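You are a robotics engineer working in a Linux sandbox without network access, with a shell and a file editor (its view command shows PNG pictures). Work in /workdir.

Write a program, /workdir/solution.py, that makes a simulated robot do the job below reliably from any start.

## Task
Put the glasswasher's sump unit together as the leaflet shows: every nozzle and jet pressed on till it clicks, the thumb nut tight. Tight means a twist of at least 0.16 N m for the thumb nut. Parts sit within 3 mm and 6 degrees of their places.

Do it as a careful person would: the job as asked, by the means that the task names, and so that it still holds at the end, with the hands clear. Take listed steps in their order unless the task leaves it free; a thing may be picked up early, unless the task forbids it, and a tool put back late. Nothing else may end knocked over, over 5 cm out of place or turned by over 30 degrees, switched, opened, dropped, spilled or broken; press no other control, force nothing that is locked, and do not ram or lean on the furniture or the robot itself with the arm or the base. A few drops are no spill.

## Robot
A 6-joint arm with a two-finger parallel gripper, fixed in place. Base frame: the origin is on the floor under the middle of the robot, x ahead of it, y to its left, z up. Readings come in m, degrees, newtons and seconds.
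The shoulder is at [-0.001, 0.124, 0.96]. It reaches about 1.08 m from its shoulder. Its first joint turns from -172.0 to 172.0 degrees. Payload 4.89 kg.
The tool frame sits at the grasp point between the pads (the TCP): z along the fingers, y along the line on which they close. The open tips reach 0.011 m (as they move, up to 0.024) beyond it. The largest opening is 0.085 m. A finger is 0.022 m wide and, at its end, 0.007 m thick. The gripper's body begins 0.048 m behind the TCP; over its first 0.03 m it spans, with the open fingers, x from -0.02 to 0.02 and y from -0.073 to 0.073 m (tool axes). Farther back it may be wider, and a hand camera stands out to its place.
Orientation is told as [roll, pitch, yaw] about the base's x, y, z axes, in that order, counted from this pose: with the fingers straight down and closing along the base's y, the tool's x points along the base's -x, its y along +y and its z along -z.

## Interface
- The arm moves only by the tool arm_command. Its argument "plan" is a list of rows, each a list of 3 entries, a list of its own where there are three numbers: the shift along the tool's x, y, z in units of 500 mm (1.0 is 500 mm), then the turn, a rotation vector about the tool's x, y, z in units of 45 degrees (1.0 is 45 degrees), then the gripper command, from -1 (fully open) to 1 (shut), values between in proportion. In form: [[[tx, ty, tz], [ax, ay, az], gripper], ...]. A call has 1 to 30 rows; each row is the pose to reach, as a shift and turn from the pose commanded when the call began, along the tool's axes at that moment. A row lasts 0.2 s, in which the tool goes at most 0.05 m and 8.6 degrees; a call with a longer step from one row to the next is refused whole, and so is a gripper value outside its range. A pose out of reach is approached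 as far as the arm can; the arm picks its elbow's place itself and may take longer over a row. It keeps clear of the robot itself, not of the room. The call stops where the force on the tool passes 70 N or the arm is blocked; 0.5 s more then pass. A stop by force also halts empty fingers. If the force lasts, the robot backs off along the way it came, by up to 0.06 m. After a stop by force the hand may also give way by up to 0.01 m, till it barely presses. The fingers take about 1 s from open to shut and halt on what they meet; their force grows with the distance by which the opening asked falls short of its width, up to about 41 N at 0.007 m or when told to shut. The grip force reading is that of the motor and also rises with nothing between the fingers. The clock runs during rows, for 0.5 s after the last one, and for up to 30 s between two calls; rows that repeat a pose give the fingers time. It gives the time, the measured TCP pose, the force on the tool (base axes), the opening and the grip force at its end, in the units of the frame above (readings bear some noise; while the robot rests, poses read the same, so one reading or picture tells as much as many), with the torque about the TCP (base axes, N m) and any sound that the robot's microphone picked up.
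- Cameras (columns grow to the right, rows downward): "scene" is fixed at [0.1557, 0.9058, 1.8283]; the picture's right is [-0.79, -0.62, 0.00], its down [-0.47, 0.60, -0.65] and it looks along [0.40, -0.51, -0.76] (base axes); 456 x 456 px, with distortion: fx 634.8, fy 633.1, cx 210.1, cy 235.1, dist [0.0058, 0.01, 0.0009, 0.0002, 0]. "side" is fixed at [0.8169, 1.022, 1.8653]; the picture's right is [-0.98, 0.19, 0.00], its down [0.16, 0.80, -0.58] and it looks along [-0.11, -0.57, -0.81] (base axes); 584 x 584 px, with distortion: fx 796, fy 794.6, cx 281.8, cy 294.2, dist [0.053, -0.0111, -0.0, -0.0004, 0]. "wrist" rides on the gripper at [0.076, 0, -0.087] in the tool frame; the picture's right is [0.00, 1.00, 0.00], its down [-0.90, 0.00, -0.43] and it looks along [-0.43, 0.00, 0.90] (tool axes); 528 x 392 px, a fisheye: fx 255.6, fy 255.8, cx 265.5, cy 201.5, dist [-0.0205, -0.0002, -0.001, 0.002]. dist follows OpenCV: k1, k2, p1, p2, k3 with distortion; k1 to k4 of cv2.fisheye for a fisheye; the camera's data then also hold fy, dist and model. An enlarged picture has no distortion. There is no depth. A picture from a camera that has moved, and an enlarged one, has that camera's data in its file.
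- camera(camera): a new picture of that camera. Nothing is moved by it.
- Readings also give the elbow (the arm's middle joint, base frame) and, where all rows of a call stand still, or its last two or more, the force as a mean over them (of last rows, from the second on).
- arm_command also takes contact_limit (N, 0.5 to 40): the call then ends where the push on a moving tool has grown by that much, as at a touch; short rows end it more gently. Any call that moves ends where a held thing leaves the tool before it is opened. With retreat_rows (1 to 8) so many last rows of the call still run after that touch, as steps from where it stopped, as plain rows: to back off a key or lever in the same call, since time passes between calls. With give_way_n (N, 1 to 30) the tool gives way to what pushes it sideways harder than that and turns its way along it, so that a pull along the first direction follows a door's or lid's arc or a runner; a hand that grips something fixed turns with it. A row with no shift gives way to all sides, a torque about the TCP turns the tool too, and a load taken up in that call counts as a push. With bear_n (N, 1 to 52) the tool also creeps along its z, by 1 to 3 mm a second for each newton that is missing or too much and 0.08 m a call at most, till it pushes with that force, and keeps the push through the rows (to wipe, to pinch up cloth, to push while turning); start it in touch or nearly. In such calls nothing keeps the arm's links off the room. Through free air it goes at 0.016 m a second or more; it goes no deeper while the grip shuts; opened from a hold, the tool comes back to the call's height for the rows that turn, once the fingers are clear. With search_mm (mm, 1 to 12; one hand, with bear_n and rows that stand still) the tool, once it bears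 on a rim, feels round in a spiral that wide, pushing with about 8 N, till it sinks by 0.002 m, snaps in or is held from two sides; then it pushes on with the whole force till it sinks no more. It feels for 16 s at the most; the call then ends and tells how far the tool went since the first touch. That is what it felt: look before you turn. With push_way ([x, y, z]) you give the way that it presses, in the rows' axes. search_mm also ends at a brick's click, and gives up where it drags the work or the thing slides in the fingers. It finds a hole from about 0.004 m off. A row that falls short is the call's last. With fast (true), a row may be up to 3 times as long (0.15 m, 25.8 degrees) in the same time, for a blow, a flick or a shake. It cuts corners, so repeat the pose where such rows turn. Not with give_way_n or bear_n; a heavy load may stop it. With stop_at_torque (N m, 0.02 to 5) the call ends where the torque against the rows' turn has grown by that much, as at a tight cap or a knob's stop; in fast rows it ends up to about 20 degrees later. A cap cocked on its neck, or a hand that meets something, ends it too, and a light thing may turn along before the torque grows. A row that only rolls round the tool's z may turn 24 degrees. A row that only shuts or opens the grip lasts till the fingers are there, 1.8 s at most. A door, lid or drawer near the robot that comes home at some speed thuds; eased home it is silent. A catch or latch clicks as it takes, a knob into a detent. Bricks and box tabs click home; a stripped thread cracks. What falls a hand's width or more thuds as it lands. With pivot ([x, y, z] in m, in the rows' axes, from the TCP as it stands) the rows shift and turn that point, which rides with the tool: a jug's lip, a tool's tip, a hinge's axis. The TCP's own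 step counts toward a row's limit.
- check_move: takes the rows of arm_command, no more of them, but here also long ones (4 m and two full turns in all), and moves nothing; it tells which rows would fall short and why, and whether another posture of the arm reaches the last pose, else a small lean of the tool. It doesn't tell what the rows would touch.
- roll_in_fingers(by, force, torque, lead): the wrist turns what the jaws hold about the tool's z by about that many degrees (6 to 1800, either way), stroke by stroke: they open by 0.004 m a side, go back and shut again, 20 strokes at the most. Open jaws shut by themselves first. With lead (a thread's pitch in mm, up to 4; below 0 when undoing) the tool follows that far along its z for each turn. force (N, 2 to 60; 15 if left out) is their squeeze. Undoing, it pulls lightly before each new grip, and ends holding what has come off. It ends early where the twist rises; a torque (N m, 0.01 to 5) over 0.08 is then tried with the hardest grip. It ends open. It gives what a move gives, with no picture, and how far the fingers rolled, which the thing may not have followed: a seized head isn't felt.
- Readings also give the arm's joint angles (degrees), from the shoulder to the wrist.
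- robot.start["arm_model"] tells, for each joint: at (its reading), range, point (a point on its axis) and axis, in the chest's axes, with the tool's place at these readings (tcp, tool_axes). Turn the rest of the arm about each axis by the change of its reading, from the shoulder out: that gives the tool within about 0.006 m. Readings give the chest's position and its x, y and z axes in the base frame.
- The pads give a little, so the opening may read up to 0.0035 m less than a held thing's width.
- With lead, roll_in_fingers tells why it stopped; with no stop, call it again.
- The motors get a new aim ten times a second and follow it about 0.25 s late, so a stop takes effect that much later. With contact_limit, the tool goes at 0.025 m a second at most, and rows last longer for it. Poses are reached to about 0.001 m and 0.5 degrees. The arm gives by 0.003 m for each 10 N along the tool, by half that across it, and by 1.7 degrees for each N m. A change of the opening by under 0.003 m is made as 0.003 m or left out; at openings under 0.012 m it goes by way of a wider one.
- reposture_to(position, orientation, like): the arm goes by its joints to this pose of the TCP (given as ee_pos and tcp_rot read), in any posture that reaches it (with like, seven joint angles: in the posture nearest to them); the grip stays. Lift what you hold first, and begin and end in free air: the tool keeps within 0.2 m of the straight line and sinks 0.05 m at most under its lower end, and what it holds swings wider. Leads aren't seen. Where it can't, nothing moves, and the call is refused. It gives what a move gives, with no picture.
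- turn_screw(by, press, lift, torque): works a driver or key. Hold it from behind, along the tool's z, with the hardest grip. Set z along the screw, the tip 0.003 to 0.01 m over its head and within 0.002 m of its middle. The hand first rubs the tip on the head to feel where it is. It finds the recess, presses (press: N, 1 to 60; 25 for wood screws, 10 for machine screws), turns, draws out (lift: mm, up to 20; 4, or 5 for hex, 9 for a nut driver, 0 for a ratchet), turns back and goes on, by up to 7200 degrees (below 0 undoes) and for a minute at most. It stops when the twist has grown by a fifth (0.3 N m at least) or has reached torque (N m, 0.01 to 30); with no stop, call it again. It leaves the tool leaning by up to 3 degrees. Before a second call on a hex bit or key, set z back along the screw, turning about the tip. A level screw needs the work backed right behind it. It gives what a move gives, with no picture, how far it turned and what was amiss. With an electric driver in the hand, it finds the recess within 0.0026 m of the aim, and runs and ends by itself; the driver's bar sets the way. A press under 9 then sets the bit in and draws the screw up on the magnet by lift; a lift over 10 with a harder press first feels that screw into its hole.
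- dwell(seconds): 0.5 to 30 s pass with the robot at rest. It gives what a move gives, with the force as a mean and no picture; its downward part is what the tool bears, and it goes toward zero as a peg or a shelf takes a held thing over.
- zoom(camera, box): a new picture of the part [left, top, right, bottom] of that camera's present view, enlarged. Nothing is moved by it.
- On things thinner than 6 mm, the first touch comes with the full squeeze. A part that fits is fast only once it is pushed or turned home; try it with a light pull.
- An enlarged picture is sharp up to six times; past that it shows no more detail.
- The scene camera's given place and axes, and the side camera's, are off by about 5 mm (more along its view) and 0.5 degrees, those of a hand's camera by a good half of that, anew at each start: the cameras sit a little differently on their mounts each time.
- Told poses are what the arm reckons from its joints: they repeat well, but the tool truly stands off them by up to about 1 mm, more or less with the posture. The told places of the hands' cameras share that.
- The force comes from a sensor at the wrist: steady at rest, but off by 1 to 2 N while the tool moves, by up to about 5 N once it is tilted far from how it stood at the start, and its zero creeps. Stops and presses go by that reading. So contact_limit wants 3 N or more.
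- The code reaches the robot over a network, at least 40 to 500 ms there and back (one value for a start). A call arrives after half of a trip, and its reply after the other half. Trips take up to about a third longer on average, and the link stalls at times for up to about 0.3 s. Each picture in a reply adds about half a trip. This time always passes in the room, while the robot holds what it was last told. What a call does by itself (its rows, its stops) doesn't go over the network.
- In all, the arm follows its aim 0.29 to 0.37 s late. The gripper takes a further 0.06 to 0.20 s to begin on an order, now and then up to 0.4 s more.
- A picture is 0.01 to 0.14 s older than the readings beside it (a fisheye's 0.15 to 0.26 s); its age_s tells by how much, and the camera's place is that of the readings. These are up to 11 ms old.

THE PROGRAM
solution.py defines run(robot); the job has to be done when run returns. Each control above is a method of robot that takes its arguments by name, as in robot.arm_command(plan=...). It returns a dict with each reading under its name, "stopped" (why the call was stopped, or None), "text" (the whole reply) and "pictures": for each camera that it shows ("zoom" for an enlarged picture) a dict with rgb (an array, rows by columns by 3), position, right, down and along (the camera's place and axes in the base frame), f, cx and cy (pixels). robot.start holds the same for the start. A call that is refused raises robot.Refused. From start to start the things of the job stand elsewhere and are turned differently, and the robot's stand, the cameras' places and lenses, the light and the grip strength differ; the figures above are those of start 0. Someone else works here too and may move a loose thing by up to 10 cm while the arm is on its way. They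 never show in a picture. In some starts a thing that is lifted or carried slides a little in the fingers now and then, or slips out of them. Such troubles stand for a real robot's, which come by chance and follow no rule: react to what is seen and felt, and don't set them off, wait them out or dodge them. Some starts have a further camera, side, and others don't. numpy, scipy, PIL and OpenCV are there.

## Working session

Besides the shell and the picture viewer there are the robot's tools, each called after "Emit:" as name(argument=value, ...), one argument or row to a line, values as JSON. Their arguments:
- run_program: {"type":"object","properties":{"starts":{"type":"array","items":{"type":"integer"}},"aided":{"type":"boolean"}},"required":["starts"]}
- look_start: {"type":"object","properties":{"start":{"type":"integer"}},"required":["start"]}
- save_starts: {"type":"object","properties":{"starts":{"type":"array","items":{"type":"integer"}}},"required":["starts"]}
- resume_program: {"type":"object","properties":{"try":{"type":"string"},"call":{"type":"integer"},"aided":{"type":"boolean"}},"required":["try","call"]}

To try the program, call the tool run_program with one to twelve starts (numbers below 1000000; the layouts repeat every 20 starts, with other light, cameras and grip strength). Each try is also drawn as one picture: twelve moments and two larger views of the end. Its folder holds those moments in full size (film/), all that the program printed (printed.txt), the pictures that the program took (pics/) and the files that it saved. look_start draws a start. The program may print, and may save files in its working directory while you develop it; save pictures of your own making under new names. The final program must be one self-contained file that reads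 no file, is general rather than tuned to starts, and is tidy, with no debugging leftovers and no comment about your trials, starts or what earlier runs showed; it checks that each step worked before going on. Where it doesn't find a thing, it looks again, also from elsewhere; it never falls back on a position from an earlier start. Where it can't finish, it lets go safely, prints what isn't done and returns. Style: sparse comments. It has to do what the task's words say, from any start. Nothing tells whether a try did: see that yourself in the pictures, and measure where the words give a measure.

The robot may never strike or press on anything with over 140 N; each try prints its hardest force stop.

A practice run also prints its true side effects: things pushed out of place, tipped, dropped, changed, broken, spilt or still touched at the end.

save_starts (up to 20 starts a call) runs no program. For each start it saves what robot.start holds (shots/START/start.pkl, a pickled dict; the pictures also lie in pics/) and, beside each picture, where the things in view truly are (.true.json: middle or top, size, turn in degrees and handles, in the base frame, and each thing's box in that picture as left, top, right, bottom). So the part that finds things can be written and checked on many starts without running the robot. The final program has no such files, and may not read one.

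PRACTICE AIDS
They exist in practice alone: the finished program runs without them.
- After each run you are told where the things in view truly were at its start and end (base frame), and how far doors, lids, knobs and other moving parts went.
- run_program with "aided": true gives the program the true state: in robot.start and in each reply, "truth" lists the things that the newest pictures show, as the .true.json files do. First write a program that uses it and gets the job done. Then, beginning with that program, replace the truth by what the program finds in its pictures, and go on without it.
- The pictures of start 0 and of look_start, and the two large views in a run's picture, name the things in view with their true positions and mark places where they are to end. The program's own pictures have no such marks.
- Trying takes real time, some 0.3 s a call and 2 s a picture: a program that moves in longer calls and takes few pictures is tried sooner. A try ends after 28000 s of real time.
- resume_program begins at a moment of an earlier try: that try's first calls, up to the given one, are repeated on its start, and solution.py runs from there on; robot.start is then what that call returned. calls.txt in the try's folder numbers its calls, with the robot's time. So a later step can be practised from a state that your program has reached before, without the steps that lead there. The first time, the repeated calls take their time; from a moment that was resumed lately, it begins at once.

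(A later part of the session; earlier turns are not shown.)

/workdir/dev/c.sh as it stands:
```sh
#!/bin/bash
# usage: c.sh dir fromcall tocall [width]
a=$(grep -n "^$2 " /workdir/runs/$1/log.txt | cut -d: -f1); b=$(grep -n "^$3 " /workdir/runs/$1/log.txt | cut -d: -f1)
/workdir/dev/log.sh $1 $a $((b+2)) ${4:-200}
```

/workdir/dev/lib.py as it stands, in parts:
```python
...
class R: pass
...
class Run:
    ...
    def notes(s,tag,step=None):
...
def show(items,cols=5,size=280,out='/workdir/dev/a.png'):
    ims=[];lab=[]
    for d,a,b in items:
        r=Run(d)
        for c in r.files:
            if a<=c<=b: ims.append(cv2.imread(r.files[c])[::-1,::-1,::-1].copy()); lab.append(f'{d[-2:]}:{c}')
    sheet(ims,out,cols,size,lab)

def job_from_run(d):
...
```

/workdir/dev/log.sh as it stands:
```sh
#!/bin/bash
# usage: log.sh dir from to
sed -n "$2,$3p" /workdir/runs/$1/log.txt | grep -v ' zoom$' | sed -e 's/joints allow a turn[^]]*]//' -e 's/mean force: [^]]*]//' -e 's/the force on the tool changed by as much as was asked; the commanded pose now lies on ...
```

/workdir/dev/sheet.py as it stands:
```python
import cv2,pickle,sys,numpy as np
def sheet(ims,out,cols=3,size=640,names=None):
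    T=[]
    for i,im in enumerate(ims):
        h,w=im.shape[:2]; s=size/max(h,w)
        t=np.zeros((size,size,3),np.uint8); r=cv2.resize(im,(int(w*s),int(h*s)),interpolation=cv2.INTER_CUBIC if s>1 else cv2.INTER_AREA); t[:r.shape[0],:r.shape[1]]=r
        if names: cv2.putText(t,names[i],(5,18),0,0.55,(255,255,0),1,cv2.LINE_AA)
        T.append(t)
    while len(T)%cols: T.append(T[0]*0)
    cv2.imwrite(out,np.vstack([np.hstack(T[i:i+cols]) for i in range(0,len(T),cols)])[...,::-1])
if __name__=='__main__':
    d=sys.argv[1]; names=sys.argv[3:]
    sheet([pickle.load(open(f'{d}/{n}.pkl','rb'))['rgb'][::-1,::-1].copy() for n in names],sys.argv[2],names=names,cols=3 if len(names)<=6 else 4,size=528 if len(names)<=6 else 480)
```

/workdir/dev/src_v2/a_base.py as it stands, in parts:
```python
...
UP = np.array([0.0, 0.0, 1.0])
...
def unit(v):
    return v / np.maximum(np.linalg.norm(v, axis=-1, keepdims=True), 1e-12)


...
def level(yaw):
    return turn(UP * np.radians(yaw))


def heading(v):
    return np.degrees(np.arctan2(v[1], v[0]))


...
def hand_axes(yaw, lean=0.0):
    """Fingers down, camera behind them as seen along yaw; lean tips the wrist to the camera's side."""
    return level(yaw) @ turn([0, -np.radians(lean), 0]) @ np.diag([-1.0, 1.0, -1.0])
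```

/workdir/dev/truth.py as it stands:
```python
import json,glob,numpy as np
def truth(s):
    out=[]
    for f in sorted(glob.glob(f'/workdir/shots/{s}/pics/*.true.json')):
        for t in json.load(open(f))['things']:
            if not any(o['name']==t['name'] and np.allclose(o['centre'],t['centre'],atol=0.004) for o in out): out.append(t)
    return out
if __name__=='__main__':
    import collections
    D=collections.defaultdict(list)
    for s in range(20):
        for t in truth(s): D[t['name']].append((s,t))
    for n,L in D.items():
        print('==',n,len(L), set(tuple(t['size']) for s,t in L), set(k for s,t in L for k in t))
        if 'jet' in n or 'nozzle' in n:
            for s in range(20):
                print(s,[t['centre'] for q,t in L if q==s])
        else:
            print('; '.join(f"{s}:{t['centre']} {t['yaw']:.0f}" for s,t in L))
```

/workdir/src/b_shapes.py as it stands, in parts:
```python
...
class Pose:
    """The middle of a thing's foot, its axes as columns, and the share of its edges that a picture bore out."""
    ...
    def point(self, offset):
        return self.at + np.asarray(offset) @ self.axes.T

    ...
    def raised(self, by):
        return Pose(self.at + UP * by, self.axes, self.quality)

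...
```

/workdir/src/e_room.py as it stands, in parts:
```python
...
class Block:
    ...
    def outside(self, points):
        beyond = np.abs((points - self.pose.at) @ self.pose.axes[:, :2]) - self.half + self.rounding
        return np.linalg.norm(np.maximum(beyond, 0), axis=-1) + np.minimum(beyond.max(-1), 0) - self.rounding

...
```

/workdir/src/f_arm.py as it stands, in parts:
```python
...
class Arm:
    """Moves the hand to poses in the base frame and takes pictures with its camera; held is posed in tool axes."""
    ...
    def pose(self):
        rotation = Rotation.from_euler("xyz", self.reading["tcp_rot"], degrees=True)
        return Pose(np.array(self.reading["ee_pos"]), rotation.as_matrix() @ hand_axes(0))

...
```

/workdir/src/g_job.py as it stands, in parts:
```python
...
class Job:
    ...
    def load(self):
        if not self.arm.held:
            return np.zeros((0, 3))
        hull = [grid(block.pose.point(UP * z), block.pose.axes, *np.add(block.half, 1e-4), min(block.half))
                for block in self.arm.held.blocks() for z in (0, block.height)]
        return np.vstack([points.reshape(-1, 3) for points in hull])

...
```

```bash
cd /workdir; cat src/e_spot.py src/e_room.py
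```

```text
class TopView:
    """The part of a picture within radius of a point, as seen from straight above with pixels of 1 mm."""

    def __init__(self, view, around, radius, fallen=False):
        self.view = view
        self.points = grid(around + UP * 0.02, np.eye(3), radius + 0.03, radius + 0.03, MM)
        pixels = view.project(self.points)
        flat, shown = sample(view.smooth, pixels), view.shows(pixels)
        self.inside = shown & (np.linalg.norm((self.points - around)[..., :2], axis=2) < radius)
        self.flat, self.field = flat, edge_field(flat)
        hue, saturation, value = hsv(flat)
        shade = value / (cv2.medianBlur(value.astype(np.uint8), 91) + 1.0)
        plain = saturation < np.where(is_green(flat), 0.24, 0.3)
        lines = np.ones((1, 7)), np.ones((7, 1)), np.eye(5), np.eye(5)[::-1]
        dots = value < 0.9 * np.min([cv2.morphologyEx(value, cv2.MORPH_CLOSE, np.uint8(line)) for line in lines], 0)
        yellow = (np.abs(hue - 47) < 15) & (saturation > 0.42)
        paints = {"pitch": shade < 0.27,
                  "black": (shade > 0.27) & (shade < 0.68) & (saturation * value < 18),
                  "white": plain & (shade > 1.15),
                  "grey": plain & (shade > 0.7),
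                  "dotted": plain & ndimage.binary_dilation(dots, iterations=5),
                  "blue": (np.abs(hue - 215) < 22) & (saturation > 0.4),
                  "yellow": yellow,
                  "brass": ndimage.binary_dilation(yellow, iterations=4, mask=value > 235),
                  "red": (np.abs(wrap(hue - 2)) < 14) & (saturation > 0.38)}
        if fallen:
            paints["pitch"] = paints["black"] = paints["pitch"] | paints["black"]
            paints["white"] = paints["grey"]
        self.paints = {colour: np.float32(mask & shown) for colour, mask in paints.items()}

    def peaks(self, score, least, spacing):
        """Rays to the peaks of a score, the best first, each with its height."""
        score = score + np.linspace(0, 0.001, score.size).reshape(score.shape)  # breaks ties
        peaks = (score > least) & (score == cv2.dilate(score, np.ones((int(spacing),) * 2))) & self.inside
        order = np.argsort(-score[peaks])
        return list(zip(self.points[peaks][order] - self.view.eye, score[peaks][order]))

    def faces(self, kind):
        """How much each place looks like a round face of the kind's size and colour."""
        inner, outer, height = kind.face
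        depth = self.view.eye[2] - self.points[0, 0, 2]
        y, x = np.mgrid[-32:33, -32:33] * (depth + 0.017 - height * MM) / depth
        r, bearing = np.hypot(x, y), np.arctan2(y, x)
        rims = sum(np.exp(-0.5 * (r - rim) ** 2) for rim in (inner, outer) if rim)
        roundness = sum(cv2.filter2D(self.field[..., k], -1, np.float32(rims * wave(2 * bearing) / rims.sum()))
                        for k, wave in enumerate((np.cos, np.sin)))
        painted = mean(self.paints[kind.colour], (r >= inner) & (r < outer - 0.5))
        return (roundness + 0.3 * painted) * (painted > 0.5)

    def patches(self, kind):
        """How much each place looks like a lone patch of the kind's size and colour, of whatever outline."""
        r, span = np.hypot(*np.mgrid[-45:46, -45:46]) * MM, kind.span()
        core, around = np.maximum(1 - (r / span) ** 2, 0), (r > span) & (r < span + 0.012)
        return mean(self.paints[kind.colour], core) - 1.5 * mean(self.paints[kind.colour], around)

    def stripes(self, kind):
        """How much each place looks like the middle of an arm's bar."""
        cells, score = np.mgrid[-130:131, -130:131].transpose(1, 2, 0), 0
        near = np.linalg.norm(cells, axis=2) * MM < kind.bar.length / 2
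        for across in (level(yaw)[0, :2] for yaw in range(0, 180, 2)):
            marks = stripe(lambda aside: np.roll(self.flat, np.int32(np.round(across * aside / MM)), (0, 1)), kind)
            score = np.maximum(score, mean(marks * self.paints[kind.colour], near * np.exp(-0.4 * (cells @ across) ** 2)))
        return score


def mean(image, weights):
    return cv2.filter2D(image, -1, np.float32(weights / weights.sum()))


def stripe(colours, kind):
    """How clearly a line runs along an arm's bar, from 0 to 1; colours gives what is seen so far aside from it."""
    left, right, inner_left, inner_right = (np.log(colours(kind.radius * k) + 15) for k in (0.8, -0.8, 0.25, -0.25))
    contrast = np.minimum(np.linalg.norm(inner_left - left, axis=2), np.linalg.norm(inner_right - right, axis=2))
    return np.clip((contrast - np.linalg.norm(inner_left - inner_right, axis=2)) / 0.2, 0, 1)


def bar_axes(view, kind, at):
    """Which way an arm with its hub at that place points, or None where no bar leaves the hub."""
    angles = np.radians(np.arange(0, 180, 0.5))[:, None, None]
    along = np.concatenate([np.cos(angles), np.sin(angles), 0 * angles], 2)
    spine = at + UP * kind.bar.height + along * np.outer([-1, 1], np.arange(0.028, 0.12, 0.004)).reshape(-1, 1)
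    marks = stripe(lambda aside: view.colours(spine + np.cross(UP, along) * aside), kind)
    score = ndimage.gaussian_filter1d(np.mean(marks * view.shows(view.project(spine)), 1), 2, mode="wrap")
    return level(score.argmax() / 2) if score.max() > 0.3 else None


@dataclass(eq=False)
class Part:
    kind: Kind
    pose: Pose
    score: float = 0.0

    def top(self):
        return self.pose.point(UP * self.kind.height)

    def middle(self):
        return self.pose.point(UP * self.kind.height / 2)

    def bottom(self):
        """The point under the middle that is level with the lowest one."""
        slant = np.radians(tilt(self.pose.axes))
        lowest = (self.kind.shape[0].profile @ [-np.sin(slant), np.cos(slant)]).min(initial=0)
        return np.append(self.middle()[:2], self.pose.at[2] + lowest)

    def stands(self):
        return tilt(self.pose.axes) < 35

    def in_sight(self, eye, ray):
        return min(off_line(point, eye, ray) for point in (self.pose.at, self.middle(), self.top())) < self.kind.radius

    def blocks(self):
        radius, bar = self.kind.radius, self.kind.bar
        hub = Block(self.pose, (radius, radius), self.kind.height, radius)
        return [hub, Block(self.pose, (bar.length / 2, bar.width / 2), bar.height)] if bar else [hub]

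    def obstacles(self):
        if self.stands():
            return self.blocks()
        thick, axes = np.hypot(self.kind.radius, self.kind.height / 2), level(heading(self.pose.axes[:, 0]))
        return [Block(Pose(self.middle(), axes), (self.kind.span(), thick), thick, thick)]


def strongest(parts, position):
    """Of the parts that claim the same position, the ones that are seen best."""
    kept = []
    for part in sorted(parts, key=lambda part: -part.score):
        if all(apart(position(part), position(other)) > 0.7 * (part.kind.radius + other.kind.radius) for other in kept):
            kept.append(part)
    return kept


def spot(view, room, around, radius):
    """The loose parts that stand upright within radius of a point on the table."""
    top, found = TopView(view, around, radius), []
    for kind in KINDS:
        rise = UP * kind.face[2] * MM
        rail = RAIL_HEIGHT * (kind is RING)
        for ray, score in top.peaks(top.faces(kind), 0.33, 3 * kind.face[1])[:kind.count + 3]:
            at = room.landing(view, ray, rail + rise[2]) + UP * rail
            axes = bar_axes(view, kind, at) if kind.pegs else np.eye(3)
            rim = grid(at + rise, np.eye(3), kind.radius, kind.radius, 1.99 * kind.radius)
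            if axes is not None and room.is_open(at) and view.shows(view.project(rim)).all():
                pose = fit(view, kind.shape, Pose(at, axes), 0.004, spin=2 if kind.pegs else 0)
                if pose.quality > 0.55:
                    found.append(Part(kind, pose, pose.quality + score + 0.4 * bool(kind.pegs)))
    return strongest(found, lambda part: view.at_height(part.top() - view.eye, room.table))


def hints(view, kind, around, radius):
    """Rays to what might be a fallen part of that kind, each with its score."""
    top = TopView(view, around, radius, fallen=True)
    score = np.maximum(top.faces(kind) - 0.3, top.stripes(kind) if kind.pegs else top.patches(kind))
    return top.peaks(score, 0.25, np.hypot(2 * kind.radius, kind.height) / MM)


def recognise_arm(view, room, kind, at):
    """The best fitting pose of an arm near that point; it may lie on its side and across other things."""
    axes, ray = bar_axes(view, kind, at - UP * kind.bar.height), at - view.eye
    if axes is None:
        return Pose(at, np.eye(3))
    shape, hinge = kind.flank(), unit(np.cross(ray, axes[:, 0]))
    fits = [fit_bar(view, kind.shape, Pose(at - UP * kind.height / 2, axes), 0.03)]
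    fits[0].quality = agreement(view, kind.shape, fits[0]) * (fits[0].at[2] > room.table - 0.005)
    for roll in np.radians([55, -55, 72, -72, 90, -90, 108, -108]):
        rolled = Pose(np.zeros(3), axes @ turn([roll, 0, 0])).shifted(-UP * kind.bar.height / 2)
        guesses = [rolled.turned(0, turn(hinge * pitch), view.at_height(ray, room.floor(at) + kind.radius + rise))
                   for rise in np.arange(0, 0.03, 0.006) for pitch in np.radians(np.arange(-12, 13, 3))]
        fits.append(best_fit(view, shape, guesses, 0.025, rise=0.005, sway=5, spin=2))
        fits[-1].quality = agreement(view, shape, fits[-1])
    return best(fits)


def recognise(view, room, kind, at):
    """The best fitting pose of a part near that point, however it has come to rest."""
    if kind.pegs:
        return recognise_arm(view, room, kind, at)
    fits = []
    for slant in np.radians((0, 20, 45, 70, 90) + (110, 135, 160, 180) * (kind not in EITHER_WAY_UP)):
        guesses = []
        for yaw in np.linspace(0, 360, 1 + 2 * int(np.sin(slant) * max(kind.span() / 0.0015, 12)), endpoint=False):
            part = Part(kind, Pose(np.zeros(3), level(yaw) @ turn([0, slant, 0])))
            for rail in (0, RAIL_HEIGHT) if slant == 0 else (0,):
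                under = room.landing(view, at - view.eye, rail + (part.middle() - part.bottom())[2])
                guesses.append(Pose(under + UP * rail - part.bottom(), part.pose.axes))
        fits.append(best_fit(view, kind.shape, guesses, 0.012, rise=0.002, sway=10))
    slants = np.array([tilt(pose.axes) for pose in fits])
    unlikely = 0.08 * (np.abs(wrap(slants, 90)) > 10) + 0.05 * (slants > 120)
    return fits[np.argmax([pose.quality for pose in fits] - unlikely)]


def find_workplace(views):
    """Roughly where the middle between the two green trays is; x points away from the robot."""
    masks = [cv2.morphologyEx(is_green(v.smooth).astype(np.float32), cv2.MORPH_OPEN, np.ones((3, 3))) for v in views]
    most, places, green = 0, None, None
    for z in np.arange(0.5, 0.95, 0.005):
        points = grid(np.array([0.55, 0, z]), np.eye(3), 0.65, 1.1, 0.01)
        pixels = [view.project(points) for view in views]
        votes = sum((sample(m, p) > 0.5) & v.shows(p) for v, m, p in zip(views, masks, pixels))
        agreement = (votes > 1).sum() / ((votes > 0).sum() + 100)
        if agreement > most:
            most, places, green = agreement, points, votes > 0
    if most < 0.15:
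        return None
    labels, count = ndimage.label(ndimage.binary_closing(green))
    trays = sorted((places[labels == k + 1] for k in range(count)), key=len)[-2:]
    if len(trays) < 2 or len(trays[0]) < 200:
        return None
    a, b = (tray.mean(0) for tray in trays)
    middle = (a + b) / 2
    return Pose(middle, level(heading(middle) + wrap(heading(a - b) + 90 - heading(middle), 180)))




@dataclass(eq=False)
class Block:
    """An obstacle: a prism on a rounded rectangle, or only a wall of that thickness along its outline."""
    pose: Pose
    half: tuple
    height: float
    rounding: float = 0.0
    wall: float = 0.0

    def outside(self, points):
        beyond = np.abs((points - self.pose.at) @ self.pose.axes[:, :2]) - self.half + self.rounding
        return np.linalg.norm(np.maximum(beyond, 0), axis=-1) + np.minimum(beyond.max(-1), 0) - self.rounding

    def distance(self, points):
        aside = self.outside(points)
        if self.wall:
            aside = np.abs(aside + self.wall / 2) - self.wall / 2
        above = (points - self.pose.at) @ self.pose.axes[:, 2] - self.height
        return np.hypot(np.maximum(aside, 0), np.maximum(above, 0)) + np.minimum(np.maximum(aside, above), 0)


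def blend(views, points, feature):
    """The mean of a feature of the colours at those points, over the views that show them."""
    pixels = [view.project(points) for view in views]
    shown = [view.shows(p, 12) for view, p in zip(views, pixels)]
    total = sum(feature(sample(view.smooth, p)) * mask for view, p, mask in zip(views, pixels, shown))
    return total / np.maximum(sum(shown), 1)


def find_trays(views, place):
    points = grid(place.point(UP * 0.008), place.axes, 0.3, 0.6, 0.002)
    green = ndimage.binary_opening(blend(views, points, is_green) > 0.5)
    labels, count = ndimage.label(ndimage.binary_closing(green, iterations=2))
    trays = []
    for patch in (points[labels == k + 1] for k in range(count)):
        if len(patch) > 5000:
            middle, size, yaw = cv2.minAreaRect(np.float32(patch[:, :2]))
            pose = Pose(np.array([*middle, place.at[2]]), level(yaw))
            trays.append(Block(pose, np.divide(size, 2) - 0.0015, TRAY_RIM, 0.017, 0.004))
    return trays


def find_walls(views, place):
    """Walls beside the trays, known by the long dark seam where they meet the table."""
    def seam(colours):
        value = ndimage.uniform_filter1d(np.log(colours.max(2) + 10), 9, axis=0)
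        depth = np.minimum(np.roll(value, 5, 1), np.roll(value, -5, 1)) - value
        return np.clip(depth / 0.2, 0, 1) * (np.roll(hsv(colours)[1], 8, 1) < 0.3)

    walls = []
    for side in (-1, 1):
        axes = place.axes * [side, side, 1]
        points = grid(place.point([0, side * 0.57, 0]), axes, 0.19, 0.15, 0.002)
        marks = blend(views, points, seam)
        lines = []
        for yaw in np.arange(-8, 8, 0.25):
            out = (points - place.at) @ (level(yaw) @ axes[:, 1])
            votes, bins = np.histogram(out, np.arange(0.44, 0.7, 0.002), weights=marks / len(marks))
            lines.append((votes.max(), bins[votes.argmax()], yaw))
        votes, out, yaw = max(lines)
        if votes > 0.5:
            walls.append(Block(Pose(place.at, level(yaw) @ axes, votes).shifted([0, out + 1, 0]), (3, 1), 3))
    return walls


def find_leaflet(views, place):
    """The leaflet, a bright sheet that leans back behind the plate, with all that is under it."""
    edge = np.linspace(-1, 1, 24)[:, None] * [0, LEAFLET_HALF[1], 0]
    flank = np.linspace(0.01, 0.15, 8)[:, None] * [1, 0, 0]
    border = np.vstack([edge, edge[0] + flank, edge[-1] + flank])
    inward = np.repeat([[1, 0, 0], [0, 1, 0], [0, -1, 0]], [24, 8, 8], 0)
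    feet = grid(place.point([0.27, -0.02, 0]), place.axes, 0.11, 0.13, 0.005).reshape(-1, 1, 3)
    greys = [np.log(cv2.GaussianBlur(view.smooth.min(2), (0, 0), 2) + 10) for view in views]
    sheet = Pose(place.at, place.axes, -np.inf)
    for yaw in np.arange(-16, 17, 2):
        axes = level(yaw) @ place.axes @ turn([0, -np.radians(LEAFLET_SLOPE), 0])
        total, count = 0, 0
        for view, grey in zip(views, greys):
            inner, outer = (view.project(feet + (border + k * inward) @ axes.T) for k in (0.005, -0.008))
            shown = view.shows(inner) & view.shows(outer)
            total += np.clip((sample(grey, inner) - sample(grey, outer)) / 0.25, -1, 1) * shown
            count += shown
        score = (total / np.maximum(count, 1)).mean(1)
        if score.max() > sheet.quality:
            sheet = Pose(feet[score.argmax(), 0], axes, score.max())
    return [Block(sheet.shifted([LEAFLET_HALF[0], 0, 0]), LEAFLET_HALF, 0.005)] if sheet.quality > 0.4 else []


class Room:
    """What stands on and around the table."""

    def __init__(self, views, place, plate):
        self.table, self.plate = plate.at[2], plate
        self.brink = Block(place.shifted([-1.27, 0, 0]), (1, 3), 3)
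        self.trays = find_trays(views, place)
        self.fences = find_walls(views, place) + find_leaflet(views, place)

    def slab(self):
        return Block(self.plate, PLATE_HALF, PLATE_TOP, 0.015)

    def floor(self, at):
        if self.slab().outside(at) < 0:
            return self.table + PLATE_TOP
        return self.table + TRAY_FLOOR * any(tray.outside(at) < 0 for tray in self.trays)

    def landing(self, view, ray, height):
        """The spot on the plate, a tray or the table over which the ray passes at that height."""
        for floor in self.table + np.array([PLATE_TOP, TRAY_FLOOR, 0]):
            at = view.at_height(ray, floor + height) - UP * height
            if self.floor(at) >= floor:
                return at

    def is_open(self, at):
        taken = [self.plate.point(seat) for seat in (FILTER_SEAT, PIPE_SEAT, np.zeros(3))]
        within = all(bound.distance(at) > 0 for bound in [self.brink, *self.fences])
        return within and all(apart(at, place) > 0.028 for place in taken)
```

```bash
cd /workdir/dev; python3 -c "
from lib import *
show([('031_start61',246,249),('031_start61',265,268),('031_start61',288,291)],3,480)
"; ls /workdir/runs/031_start61; tail -30 /workdir/runs/031_start61/printed.txt | cut -c1-200
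```

```text
calls.txt
film
film.png
log.txt
pics
printed.txt
solution.py
Trying again: the wash nozzle slipped out of the fingers
Trying again: there is no room to take the wash nozzle
Trying again: there is no room to take the wash nozzle
Trying again: there is no room to take the wash nozzle
Trying again: the wash nozzle doesn't lie as it seemed
Trying again: the wash nozzle doesn't lie as it seemed
Trying again: the wash nozzle doesn't lie as it seemed
Trying again: the wash nozzle doesn't lie as it seemed
Trying again: the wash nozzle doesn't lie as it seemed
Trying again: the wash nozzle doesn't lie as it seemed
Trying again: the wash nozzle isn't where it was
Trying again: the wash nozzle doesn't lie as it seemed
Trying again: the wash nozzle isn't where it was
Trying again: there is no room to take the wash nozzle
Trying again: the wash nozzle doesn't lie as it seemed
Trying again: the wash nozzle doesn't lie as it seemed
Trying again: the wash nozzle doesn't lie as it seemed
Trying again: the wash nozzle doesn't lie as it seemed
Trying again: the wash nozzle doesn't lie as it seemed
Not done: the wash nozzle couldn't be fitted.
Not fitted: wash nozzle, spacer bush, rinse arm, bearing ring, thumb nut, rinse jet, rinse jet, rinse jet, rinse jet
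```

View /workdir/dev/a.png

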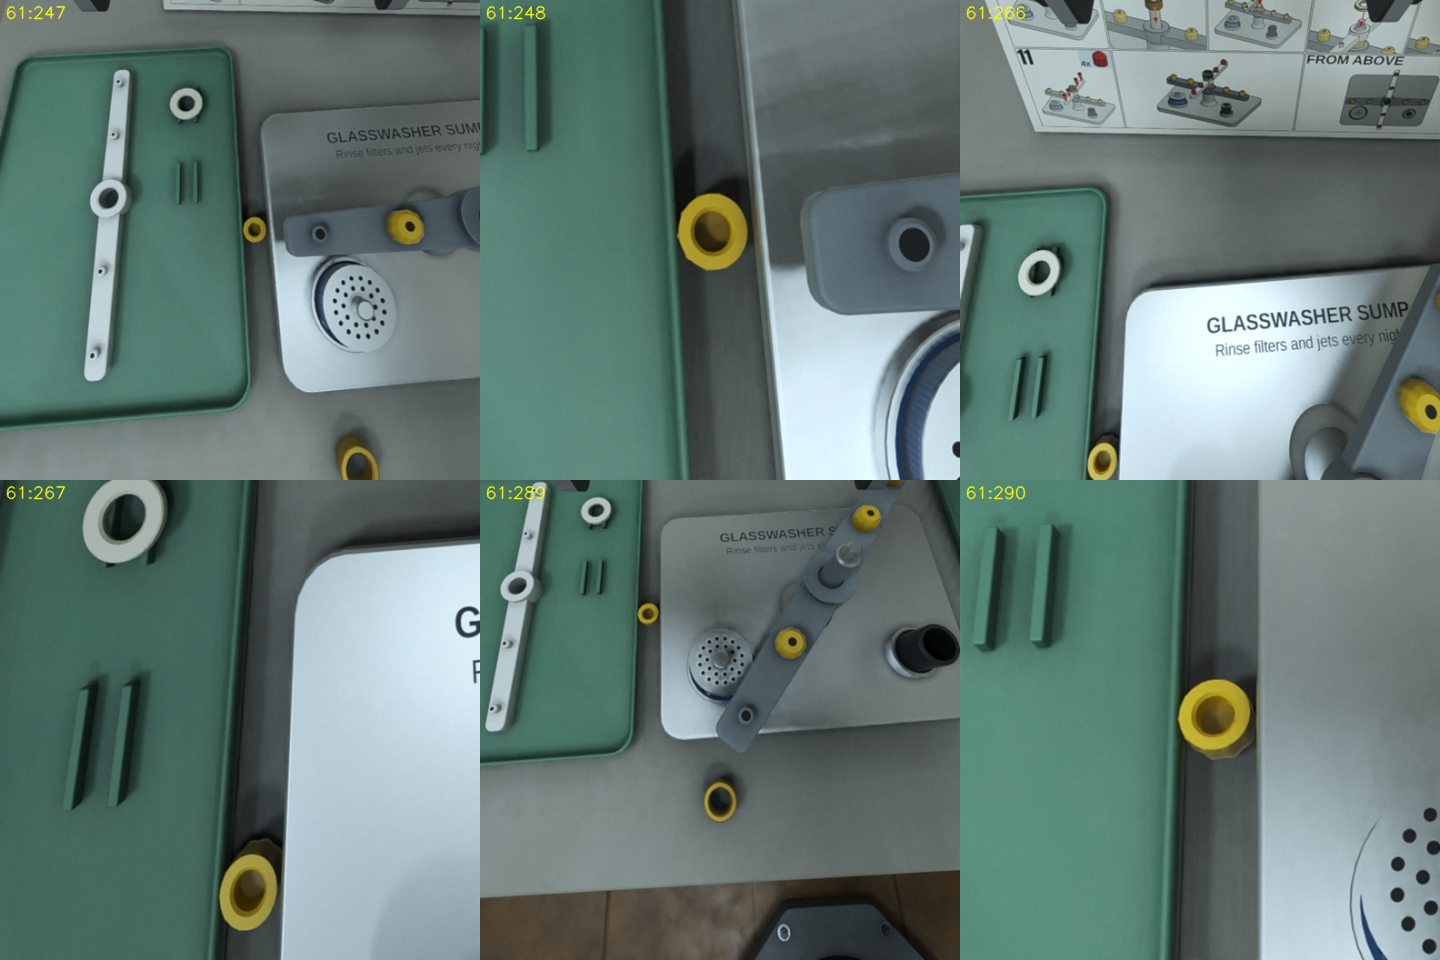

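```bash
cd /workdir; dev/c.sh 031_start68 470 545 170 | cut -c1-150; tail -4 runs/031_start68/printed.txt | cut -c1-200
```

```text
# seen q=0.70 at=[421.3 -404.2 719.5] d=[-0.3 -0.0 -0.0] r=[-0.0 -0.0 0.0]
471 mv 4 t=928 [421.5 -404.4 765.8] [0.0 0.0 -59.9] F [-0.4 -1.0 -0.4] M [0.16 -0.06 0.0] w=28.3 | 
472 mv 7 lim=4 t=930 [421.7 -404.6 746.5] [0.0 0.0 -59.9] F [-0.3 -0.8 0.1] M [0.13 -0.04 0.01] w=28.3 | 
473 mv 1 t=931 [421.6 -404.5 745.9] [0.0 0.0 -59.9] F [-0.3 -0.8 0.2] M [0.12 -0.05 0.01] w=14.9 |  
474 mv 3 t=932 [421.6 -404.3 785.5] [0.0 0.0 -59.9] F [-0.2 -1.0 -0.1] M [0.16 -0.02 -0.01] w=14.9 | 
# room 18.2
475 mv 11 t=935 [644.6 -362.2 931.4] [0.1 -0.3 -44.9] F [-0.7 -1.3 -0.7] M [0.17 -0.1 0.0] w=14.9 | 
# seat q=0.87 at=[685.3 -402.8 840.5] d=[-0.1 -0.3 0.0] r=[0.0 0.0 0.0]
477 mv 6 t=937 [608.9 -327.1 907.3] [0.1 -0.3 -45.0] F [-0.7 -1.1 0.2] M [0.17 -0.09 0.01] w=14.9 | 
# held q=0.60 at=[1.5 -0.5 24.2] d=[1.1 -0.5 -2.1] r=[1.2 0.2 -0.0]
479 mv 3 t=939 [608.5 -326.9 891.7] [1.2 -4.7 -45.0] F [-0.3 -1.2 0.2] M [0.2 -0.05 0.03] w=14.9 | 
480 mv 12 lim=4 t=942 [607.7 -325.6 880.9] [1.2 -4.6 -45.0] F [-0.5 -0.1 0.4] M [0.1 -0.03 0.0] w=14.9 |  stopped in row 12: TOUCH
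# left 2.1
481 mv 2 t=943 [607.5 -325.9 875.3] [1.2 -4.6 -45.0] F [-1.5 -0.1 2.8] M [0.12 -0.09 0.03] w=14.9 | 
482 mv 2 t=944 [607.6 -325.8 872.6] [1.2 -4.8 -45.0] F [-1.9 1.2 11.9] M [0.14 0.08 0.02] w=14.9 | 
483 mv 1 t=946 [607.4 -325.6 871.6] [1.2 -5.1 -45.0] F [-0.7 -0.2 15.6] M [0.1 0.04 0.02] w=14.9 | 
484 mv 1 t=946 [607.5 -325.9 870.4] [1.3 -5.0 -45.0] F [-4.7 3.3 20.9] M [0.15 0.01 0.03] w=14.9 | 
485 mv 1 t=947 [607.3 -325.4 869.2] [1.1 -5.2 -45.0] F [-3.0 1.2 23.4] M [0.09 0.0 0.01] w=14.9 |  heard: snap
486 mv 2 t=948 [607.4 -325.5 871.7] [1.1 -4.6 -45.0] F [-1.3 -0.3 6.5] M [0.16 0.06 0.01] w=14.9 | 
# clicked 1 -0.6
487 mv 5 t=950 [609.0 -327.3 879.5] [1.3 -0.3 -45.1] F [0.0 -0.6 -0.7] M [0.09 0.02 -0.03] w=14.9 | 
488 mv 2 t=951 [609.1 -327.2 879.5] [1.3 -0.4 -45.1] F [-0.3 -0.4 -0.8] M [0.07 0.0 -0.02] w=14.9 | 
489 mv 1 t=952 [609.0 -327.2 879.5] [1.3 -0.4 -45.1] F [-0.3 -0.6 -0.4] M [0.1 -0.03 -0.02] w=19.2 |  
490 mv 1 t=954 [609.0 -327.2 879.5] [1.3 -0.4 -45.1] F [-0.4 -0.5 -0.6] M [0.08 -0.05 -0.02] w=27.1 |  
491 mv 2 t=955 [608.9 -326.9 918.9] [1.3 -0.4 -45.1] F [-0.4 -0.7 -0.5] M [0.1 -0.05 -0.02] w=27.1 | 
492 mv 4 t=956 [578.5 -295.6 940.5] [-0.1 -0.2 -45.1] F [-0.2 -0.7 -0.1] M [0.12 -0.03 0.0] w=85.2 | 
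# inspect rinse jet q=0.78 at=[608.4 -326.7 854.5] d=[-0.4 -0.4 -0.1] r=[-0.5 0.2 0.0]
# ---- rinse jet
# grasp 25 [8.0 0.0 28.0] 10.9
494 mv 21 t=962 [242.4 -649.0 791.6] [0.2 -25.1 -120.1] F [-2.5 -0.8 0.0] M [0.13 -0.31 0.1] w=28.3 | 
# seen q=0.83 at=[241.0 -654.1 719.5] d=[-0.1 0.1 -0.0] r=[0.0 0.0 -0.0]
496 mv 4 t=963 [242.5 -649.0 767.9] [0.2 -25.0 -120.1] F [-2.5 -0.7 0.8] M [0.16 -0.33 0.1] w=28.3 | 
497 mv 2 t=964 [243.4 -649.1 767.8] [0.2 -25.0 -120.1] F [-2.5 -0.6 0.7] M [0.14 -0.33 0.09] w=28.3 | 
498 mv 2 t=965 [243.2 -650.2 768.0] [0.2 -25.0 -120.1] F [-2.8 -0.5 0.7] M [0.13 -0.37 0.1] w=28.3 | 
499 mv 7 lim=4 t=968 [243.1 -650.1 748.3] [0.2 -25.1 -120.1] F [-2.7 -0.6 0.4] M [0.13 -0.35 0.11] w=28.3 | 
500 mv 1 t=969 [243.1 -650.1 748.3] [0.2 -25.1 -120.1] F [-2.3 -1.0 0.5] M [0.19 -0.3 0.07] w=14.9 |  
501 mv 3 t=970 [243.1 -649.9 788.4] [0.2 -25.0 -120.1] F [-2.4 -0.7 0.1] M [0.13 -0.3 0.06] w=14.9 | 
# set down 24 1 31.5
502 mv 12 t=974 [461.4 -523.8 779.4] [-0.2 -24.0 -90.1] F [-1.9 -0.7 1.1] M [0.19 -0.21 0.1] w=14.9 | 
503 mv 2 t=975 [461.4 -524.0 766.4] [-0.2 -24.0 -90.1] F [-2.0 -1.1 0.7] M [0.22 -0.24 0.09] w=14.9 | 
504 mv 15 lim=3 t=978 [461.4 -524.0 754.6] [-0.2 -24.0 -90.1] F [-2.4 -0.8 1.0] M [0.11 -0.31 0.12] w=14.9 |  stopped in row 10: TOUCH
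505 mv 1 t=979 [461.4 -524.0 754.5] [-0.2 -24.0 -90.1] F [-2.3 -0.6 0.7] M [0.14 -0.28 0.12] w=18.4 |  
506 mv 1 t=980 [461.4 -524.0 754.6] [-0.2 -24.0 -90.1] F [-2.5 -0.7 0.7] M [0.16 -0.3 0.13] w=26.4 |  
507 mv 3 t=982 [461.3 -524.2 814.1] [-0.2 -24.0 -90.1] F [-1.8 -1.1 0.0] M [0.18 -0.22 0.05] w=26.4 | 
# ---- rinse jet
508 mv 14 t=985 [515.5 -577.0 992.8] [0.1 -0.2 -44.6] F [-0.6 -0.7 -0.1] M [0.08 -0.07 0.0] w=85.2 | 
# scan rinse jet 1.79 q=0.99 at=[461.0 -527.4 725.6] d=[-0.2 -0.2 -7.9] r=[0.0 0.5 0.0]
# grasp 0 [0.0 -0.0 26.0] 36.5
511 mv 10 t=990 [461.2 -527.6 796.4] [0.0 -0.1 -60.0] F [-0.3 -0.7 -0.4] M [0.11 -0.05 0.01] w=28.8 | 
# seen q=0.65 at=[460.9 -527.2 725.7] d=[-0.2 0.2 0.0] r=[-0.0 -0.0 0.0]
513 mv 4 t=992 [460.3 -527.5 772.3] [0.0 -0.1 -60.0] F [-0.7 -0.8 -0.1] M [0.12 -0.09 0.01] w=28.8 | 
514 mv 8 lim=4 t=994 [461.5 -527.6 752.1] [0.0 -0.1 -60.0] F [-0.6 -0.8 0.1] M [0.13 -0.08 0.01] w=28.8 | 
515 mv 1 t=996 [461.6 -527.6 752.1] [0.0 -0.1 -60.0] F [-0.6 -0.8 -0.2] M [0.12 -0.08 0.01] w=14.9 |  
516 mv 3 t=997 [461.3 -527.2 791.7] [0.0 -0.1 -60.0] F [-0.5 -0.8 -0.3] M [0.11 -0.05 -0.03] w=14.9 | 
# room -1000.0
# RETRY there is no room to fit the rinse jet as it is held
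517 mv 4 t=999 [460.9 -527.1 822.0] [0.0 -0.1 -60.0] F [-0.1 -0.5 -0.5] M [0.07 0.01 -0.02] w=14.9 | 
# room -1000.0
# RETRY there is no room to fit the rinse jet as it is held
518 mv 4 t=1000 [461.0 -526.8 852.1] [0.0 -0.1 -60.0] F [-0.3 -0.8 -0.2] M [0.12 -0.04 -0.02] w=14.9 | 
# set down 0 1 38.0
519 mv 7 t=1003 [475.8 -543.2 776.6] [0.0 -0.1 -60.0] F [-0.1 -0.7 0.1] M [0.1 -0.01 0.02] w=14.9 | 
520 mv 2 t=1004 [475.9 -543.3 764.1] [0.0 -0.1 -60.0] F [-0.5 -0.1 -0.2] M [0.02 -0.06 0.0] w=14.9 | 
521 mv 15 lim=3 t=1006 [475.8 -543.2 752.1] [0.0 -0.1 -60.0] F [-0.7 -1.0 0.5] M [0.13 -0.11 0.02] w=14.9 |  stopped in row 11: TOUCH
522 mv 1 t=1008 [475.8 -543.1 752.1] [0.0 -0.1 -60.0] F [-0.9 -0.4 0.5] M [0.06 -0.13 0.02] w=18.7 |  
523 mv 1 t=1009 [475.8 -543.1 752.1] [0.0 -0.1 -60.0] F [-0.7 -0.9 0.3] M [0.14 -0.1 0.02] w=26.8 |  
524 mv 3 t=1010 [475.8 -543.4 811.9] [0.0 -0.1 -60.0] F [-0.1 -0.6 -0.2] M [0.08 -0.01 -0.02] w=26.8 | 
# ---- rinse jet
525 mv 8 t=1013 [530.4 -596.0 992.9] [-0.1 0.0 -44.7] F [-0.4 -0.5 0.8] M [0.07 -0.04 0.0] w=85.2 | 
# scan rinse jet 1.78 q=0.97 at=[475.2 -543.4 725.6] d=[0.5 -0.3 -7.9] r=[-1.1 0.2 -0.0]
# grasp 0 [-0.0 -0.0 26.0] 37.8
528 mv 10 t=1018 [475.6 -543.6 796.3] [0.0 0.1 -60.2] F [-0.1 -1.1 -0.2] M [0.16 -0.01 0.01] w=28.8 | 
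# seen q=0.57 at=[475.2 -543.2 725.7] d=[-0.0 0.2 0.0] r=[0.0 -0.0 0.0]
530 mv 4 t=1019 [475.3 -543.0 772.0] [0.0 0.1 -60.2] F [0.2 -0.5 0.5] M [0.08 0.02 0.01] w=28.8 | 
531 mv 8 lim=4 t=1022 [475.5 -543.1 751.8] [0.0 0.1 -60.2] F [-0.5 -0.7 -0.1] M [0.1 -0.07 0.02] w=28.8 | 
532 mv 1 t=1023 [475.5 -543.1 751.8] [0.0 0.1 -60.2] F [0.0 -1.1 0.1] M [0.16 0.0 0.01] w=14.9 |  
533 mv 3 t=1024 [475.4 -542.7 792.2] [0.0 0.1 -60.2] F [-0.6 -1.6 -0.6] M [0.25 -0.09 -0.01] w=14.9 | 
# room -1000.0
# RETRY there is no room to fit the rinse jet as it is held
534 mv 4 t=1026 [475.2 -543.0 822.3] [0.0 0.1 -60.2] F [0.1 -0.9 -0.5] M [0.14 0.01 -0.02] w=14.9 | 
# room -1000.0
# RETRY there is no room to fit the rinse jet as it is held
535 mv 4 t=1027 [475.3 -543.2 852.4] [0.0 0.1 -60.2] F [-0.2 -0.8 -0.3] M [0.11 -0.02 -0.02] w=14.9 | 
# set down 0 1 37.8
536 mv 7 t=1030 [475.5 -542.4 776.7] [0.0 0.1 -60.2] F [-0.4 -0.6 0.0] M [0.11 -0.07 0.01] w=14.9 | 
537 mv 2 t=1031 [475.4 -542.7 764.1] [0.0 0.1 -60.2] F [-0.5 -1.0 0.0] M [0.15 -0.07 0.0] w=14.9 | 
538 mv 15 lim=3 t=1034 [475.7 -542.7 751.8] [0.0 0.1 -60.2] F [-0.1 -1.2 0.4] M [0.14 -0.03 0.02] w=14.9 |  stopped in row 11: TOUCH
539 mv 1 t=1035 [475.6 -542.7 751.8] [0.0 0.1 -60.2] F [-0.2 -1.3 0.0] M [0.18 -0.03 0.02] w=18.7 |  
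540 mv 1 t=1036 [475.6 -542.7 751.8] [0.0 0.1 -60.2] F [-0.4 -0.9 0.0] M [0.12 -0.07 0.01] w=26.8 |  
541 mv 4 t=1038 [475.5 -542.4 811.6] [0.0 0.1 -60.2] F [-0.5 -0.9 -0.6] M [0.14 -0.07 -0.02] w=26.8 | 
# ---- rinse jet
542 mv 8 t=1040 [530.0 -595.5 992.7] [0.1 0.0 -44.3] F [-0.5 -0.7 0.1] M [0.09 -0.06 0.0] w=85.2 | 
# scan rinse jet 1.76 q=0.99 at=[475.4 -542.7 725.6] d=[-0.0 -0.2 -7.9] r=[0.4 0.2 0.0]
# grasp 0 [0.0 0.0 26.0] 37.2
545 mv 10 t=1045 [475.3 -543.0 796.0] [0.1 -0.1 -60.1] F [-0.3 -0.7 0.5] M [0.1 -0.05 0.02] w=28.1 | 
# seen q=0.62 at=[475.1 -542.9 725.6] d=[-0.4 -0.2 -0.0] r=[-0.0 -0.0 -0.0]
Trying again: there is no room to fit the rinse jet as it is held
Trying again: there is no room to fit the rinse jet as it is held
Not done: the rinse jet couldn't be fitted.
Not fitted: rinse jet
```

```bash
cd /workdir; cat dev/truth.py; python3 - <<'E'
import json,glob
f=sorted(glob.glob('shots/1/pics/*.true.json'))
print(f)
d=json.load(open(f[0]))
print(type(d))
for t in (d if isinstance(d,list) else d.get('things',d)):
    print({k:v for k,v in t.items() if k!='box'} if isinstance(t,dict) else t)
E
```

```text
import json,glob,numpy as np
def truth(s):
    out=[]
    for f in sorted(glob.glob(f'/workdir/shots/{s}/pics/*.true.json')):
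        for t in json.load(open(f))['things']:
            if not any(o['name']==t['name'] and np.allclose(o['centre'],t['centre'],atol=0.004) for o in out): out.append(t)
    return out
if __name__=='__main__':
    import collections
    D=collections.defaultdict(list)
    for s in range(20):
        for t in truth(s): D[t['name']].append((s,t))
    for n,L in D.items():
        print('==',n,len(L), set(tuple(t['size']) for s,t in L), set(k for s,t in L for k in t))
        if 'jet' in n or 'nozzle' in n:
            for s in range(20):
                print(s,[t['centre'] for q,t in L if q==s])
        else:
            print('; '.join(f"{s}:{t['centre']} {t['yaw']:.0f}" for s,t in L))
['shots/1/pics/000_scene.true.json', 'shots/1/pics/000_side.true.json', 'shots/1/pics/000_wrist.true.json']
<class 'dict'>
{'name': 'sump plate', 'centre': [0.704, 0.136, 0.799], 'size': [0.28, 0.21, 0.158], 'yaw': -88.0, 'tilt': 0, 'foot_top_z': [0.72, 0.878]}
{'name': 'fine filter', 'centre': [0.825, -0.094, 0.744], 'size': [0.05, 0.05, 0.036], 'yaw': -90.0, 'tilt': 0, 'foot_top_z': [0.726, 0.762]}
{'name': 'scrap strainer', 'centre': [0.825, -0.168, 0.746], 'size': [0.05, 0.05, 0.04], 'yaw': -90.0, 'tilt': 0, 'foot_top_z': [0.726, 0.766]}
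{'name': 'overflow pipe', 'centre': [0.819, -0.232, 0.751], 'size': [0.032, 0.032, 0.05], 'yaw': -90.0, 'tilt': 0, 'foot_top_z': [0.726, 0.776]}
{'name': 'bearing ring', 'centre': [0.821, 0.35, 0.736], 'size': [0.032, 0.032, 0.005], 'yaw': -89.0, 'tilt': 0, 'foot_top_z': [0.734, 0.739]}
{'name': 'wash arm', 'centre': [0.733, 0.482, 0.739], 'size': [0.27, 0.041, 0.026], 'yaw': -179.0, 'tilt': 0, 'foot_top_z': [0.726, 0.752]}
{'name': 'spacer bush', 'centre': [0.552, 0.225, 0.728], 'size': [0.026, 0.026, 0.016], 'yaw': -87.0, 'tilt': 0, 'foot_top_z': [0.72, 0.736]}
{'name': 'rinse arm', 'centre': [0.734, 0.415, 0.737], 'size': [0.25, 0.031, 0.022], 'yaw': -179.0, 'tilt': 0, 'foot_top_z': [0.726, 0.748]}
{'name': 'bearing ring', 'centre': [0.746, 0.349, 0.736], 'size': [0.032, 0.032, 0.005], 'yaw': -89.0, 'tilt': 0, 'foot_top_z': [0.734, 0.739]}
{'name': 'wash nozzle', 'centre': [0.547, -0.154, 0.728], 'size': [0.02, 0.02, 0.016], 'yaw': 168.0, 'tilt': 0, 'foot_top_z': [0.72, 0.736]}
{'name': 'wash nozzle', 'centre': [0.552, 0.024, 0.728], 'size': [0.02, 0.02, 0.016], 'yaw': -147.0, 'tilt': 0, 'foot_top_z': [0.72, 0.736]}
{'name': 'wash nozzle', 'centre': [0.547, -0.328, 0.728], 'size': [0.02, 0.02, 0.016], 'yaw': -59.0, 'tilt': 0, 'foot_top_z': [0.72, 0.736]}
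{'name': 'wash nozzle', 'centre': [0.918, -0.295, 0.728], 'size': [0.02, 0.02, 0.016], 'yaw': -159.0, 'tilt': 0, 'foot_top_z': [0.72, 0.736]}
{'name': 'rinse jet', 'centre': [0.604, -0.331, 0.728], 'size': [0.015, 0.015, 0.016], 'yaw': 2.0, 'tilt': 0, 'foot_top_z': [0.72, 0.736]}
{'name': 'rinse jet', 'centre': [0.815, -0.358, 0.728], 'size': [0.015, 0.015, 0.016], 'yaw': 174.0, 'tilt': 0, 'foot_top_z': [0.72, 0.736]}
{'name': 'rinse jet', 'centre': [0.533, -0.015, 0.728], 'size': [0.015, 0.015, 0.016], 'yaw': -177.0, 'tilt': 0, 'foot_top_z': [0.72, 0.736]}
```

```bash
cd /workdir/dev; cat > t_reach.py <<'E'
from lib import *
for d in sorted(glob.glob('/workdir/runs/0[23]*_start*')):
    d=d.split('/')[-1]
    if d[:3] not in('025','027','031'): continue
    r=Run(d); s=int(d.split('start')[1])
    rb=R(); rb.start=pickle.load(open(f'/workdir/shots/{s%20}/start.pkl','rb')); arm=Arm(rb)
    hub=[v[0]/1000 for c,cur,v,l in r.notes('seat','bearing ring')][0]
    t=[t for t in truth(s%20) if t['name']=='sump plate'][0]
    out=level(t['yaw']+90)[:,0]; out*=np.sign(out@hub)
    def stretch(pose):
        self=arm
        wrist = pose.point([0, 0, -self.hand_length]); o = wrist - self.base
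        across = level(heading(o) - np.degrees(np.arcsin(self.offset / np.hypot(*o[:2]))))[:, 1]
        second = wrist - self.wrist_length * unit(np.cross(pose.axes[:, 2], across))
        return round(np.linalg.norm(np.cross(second - self.base, across)) / (self.upper_arm + self.forearm),3)
    home=Pose(hub*[1,1,0]+out*0.108+UP*0.88,hand_axes(heading(out)))
    print(d,hub[:2],t['centre'][:2],arm.base,stretch(home),stretch(Pose(home.at,hand_axes(heading(out),-5))),stretch(home.raised(0.1)),stretch(Pose(home.at+out*0.05+UP*0.05,home.axes)))
E
python3 t_reach.py; grep -n "^# room" /workdir/runs/031_start68/log.txt | head -20 | tr '\n' ' '; grep -n "^# \(swing\|plate\|unit\)" /workdir/runs/031_start68/log.txt | head
```

```text
025_start40 [0.6732 0.2105] [0.666, 0.241] [0.0601 0.     0.9598] 0.807 0.834 0.845 0.881
025_start42 [0.5678 0.0342] [0.567, 0.034] [0.06 0.   0.96] 0.646 0.674 0.693 0.725
025_start46 [0.6214 0.1509] [0.621, 0.151] [ 0.06   -0.0001  0.9599] 0.729 0.757 0.771 0.805
025_start49 [0.6641 0.0448] [0.664, 0.045] [0.06   0.0001 0.9601] 0.762 0.79 0.802 0.839
027_start47 [0.617  0.1343] [0.617, 0.134] [0.06   0.     0.9598] 0.719 0.747 0.762 0.796
027_start50 [0.6673 0.0842] [0.667, 0.084] [ 0.0599 -0.0001  0.96  ] 0.77 0.798 0.81 0.846
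027_start51 [0.6165 0.1343] [0.617, 0.134] [0.0599 0.0001 0.9598] 0.719 0.747 0.762 0.796
027_start52 [0.5661 0.2345] [0.567, 0.234] [0.0601 0.0001 0.96  ] 0.694 0.721 0.738 0.769
027_start53 [ 0.5555 -0.0506] [0.556, -0.051] [ 0.0601 -0.0001  0.96  ] 0.632 0.661 0.681 0.712
027_start54 [0.748  0.1933] [0.748, 0.194] [0.06   0.     0.9601] 0.887 0.914 0.922 0.96
031_start60 [0.6657 0.2407] [0.666, 0.241] [0.0601 0.     0.9598] 0.809 0.836 0.848 0.883
031_start61 [0.7052 0.1372] [0.704, 0.136] [ 0.06   -0.0001  0.96  ] 0.825 0.853 0.863 0.901
031_start62 [0.5675 0.034 ] [0.567, 0.034] [0.06 0.   0.96] 0.645 0.674 0.693 0.725
031_start63 [0.6169 0.184 ] [0.617, 0.184] [ 0.0599 -0.0001  0.9601] 0.733 0.761 0.776 0.809
031_start64 [0.5519 0.1081] [0.567, 0.134] [ 0.06   -0.0001  0.9602] 0.637 0.665 0.685 0.716
031_start65 [0.6671 0.1844] [0.667, 0.184] [0.0599 0.0001 0.9601] 0.792 0.819 0.831 0.867
031_start66 [0.6215 0.1514] [0.621, 0.151] [ 0.06   -0.0001  0.9599] 0.729 0.757 0.772 0.806
031_start67 [0.6167 0.1338] [0.617, 0.134] [0.06   0.     0.9598] 0.719 0.747 0.762 0.796
031_start68 [ 0.6854 -0.4027] [0.686, -0.403] [0.0601 0.0001 0.96  ] 0.926 0.954 0.96 1.0
031_start69 [0.6639 0.0445] [0.664, 0.045] [0.06   0.0001 0.9601] 0.762 0.79 0.802 0.839
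42:# room 12.6 71:# room 15.2 100:# room 19.7 128:# room 11.7 153:# room 12.7 178:# room 17.0 210:# room 16.3 244:# room 18.4 296:# room 17.5 326:# room 14.8 379:# room 11.0 408:# room 13.5 433:# room 15.1 461:# room 19.4 536:# room 17.7 580:# room 18.4 615:# room 18.2 646:# room 18.2 702:# room -1000.0 705:# room -1000.0 
```

```bash
cd /workdir/dev; cat > t_gut.py <<'E'
from lib import *
for d in sorted(glob.glob('/workdir/runs/0[23]*_start*')):
    d=d.split('/')[-1]
    if d[:3] not in('027','031'): continue
    r,job=job_from_run(d); room=job.room
    out=[]
    for side in(-1,1):
        pts=room.plate.point([[x,side*0.14,0] for x in(-0.09,0,0.09)])
        out.append((np.min([t.outside(pts) for t in room.trays],0)*1000).round().tolist())
    print(d,out,[(np.array(t.half)*2000).round().tolist() for t in room.trays])
E
timeout 550 python3 t_gut.py
```

```text
027_start47 [[35.0, 35.0, 36.0], [27.0, 31.0, 36.0]] [[301.0, 230.0], [301.0, 230.0]]
027_start50 [[36.0, 36.0, 37.0], [44.0, 39.0, 33.0]] [[230.0, 301.0], [230.0, 301.0]]
027_start51 [[35.0, 36.0, 36.0], [22.0, 21.0, 21.0]] [[227.0, 301.0], [231.0, 299.0]]
027_start52 [[36.0, 36.0, 36.0], [36.0, 34.0, 32.0]] [[229.0, 300.0], [230.0, 300.0]]
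027_start53 [[50.0, 51.0, 51.0], [19.0, 22.0, 25.0]] [[301.0, 230.0], [230.0, 301.0]]
027_start54 [[50.0, 46.0, 42.0], [25.0, 29.0, 33.0]] [[229.0, 299.0], [229.0, 299.0]]
031_start60 [[42.0, 42.0, 42.0], [28.0, 30.0, 32.0]] [[299.0, 229.0], [229.0, 299.0]]
031_start61 [[33.0, 36.0, 39.0], [24.0, 23.0, 22.0]] [[303.0, 233.0], [303.0, 233.0]]
031_start62 [[37.0, 36.0, 36.0], [24.0, 22.0, 20.0]] [[228.0, 299.0], [297.0, 229.0]]
031_start63 [[22.0, 25.0, 28.0], [24.0, 27.0, 31.0]] [[301.0, 228.0], [230.0, 301.0]]
031_start64 [[35.0, 35.0, 36.0], [41.0, 40.0, 38.0]] [[228.0, 298.0], [229.0, 297.0]]
031_start65 [[36.0, 36.0, 36.0], [27.0, 30.0, 33.0]] [[301.0, 229.0], [299.0, 229.0]]
031_start66 [[52.0, 53.0, 54.0], [19.0, 18.0, 17.0]] [[229.0, 299.0], [229.0, 301.0]]
031_start67 [[36.0, 36.0, 37.0], [27.0, 32.0, 37.0]] [[229.0, 299.0], [299.0, 228.0]]
031_start68 [[37.0, 37.0, 38.0], [17.0, 18.0, 19.0]] [[230.0, 300.0], [229.0, 297.0]]
031_start69 [[44.0, 46.0, 48.0], [38.0, 30.0, 23.0]] [[231.0, 301.0], [231.0, 301.0]]
```

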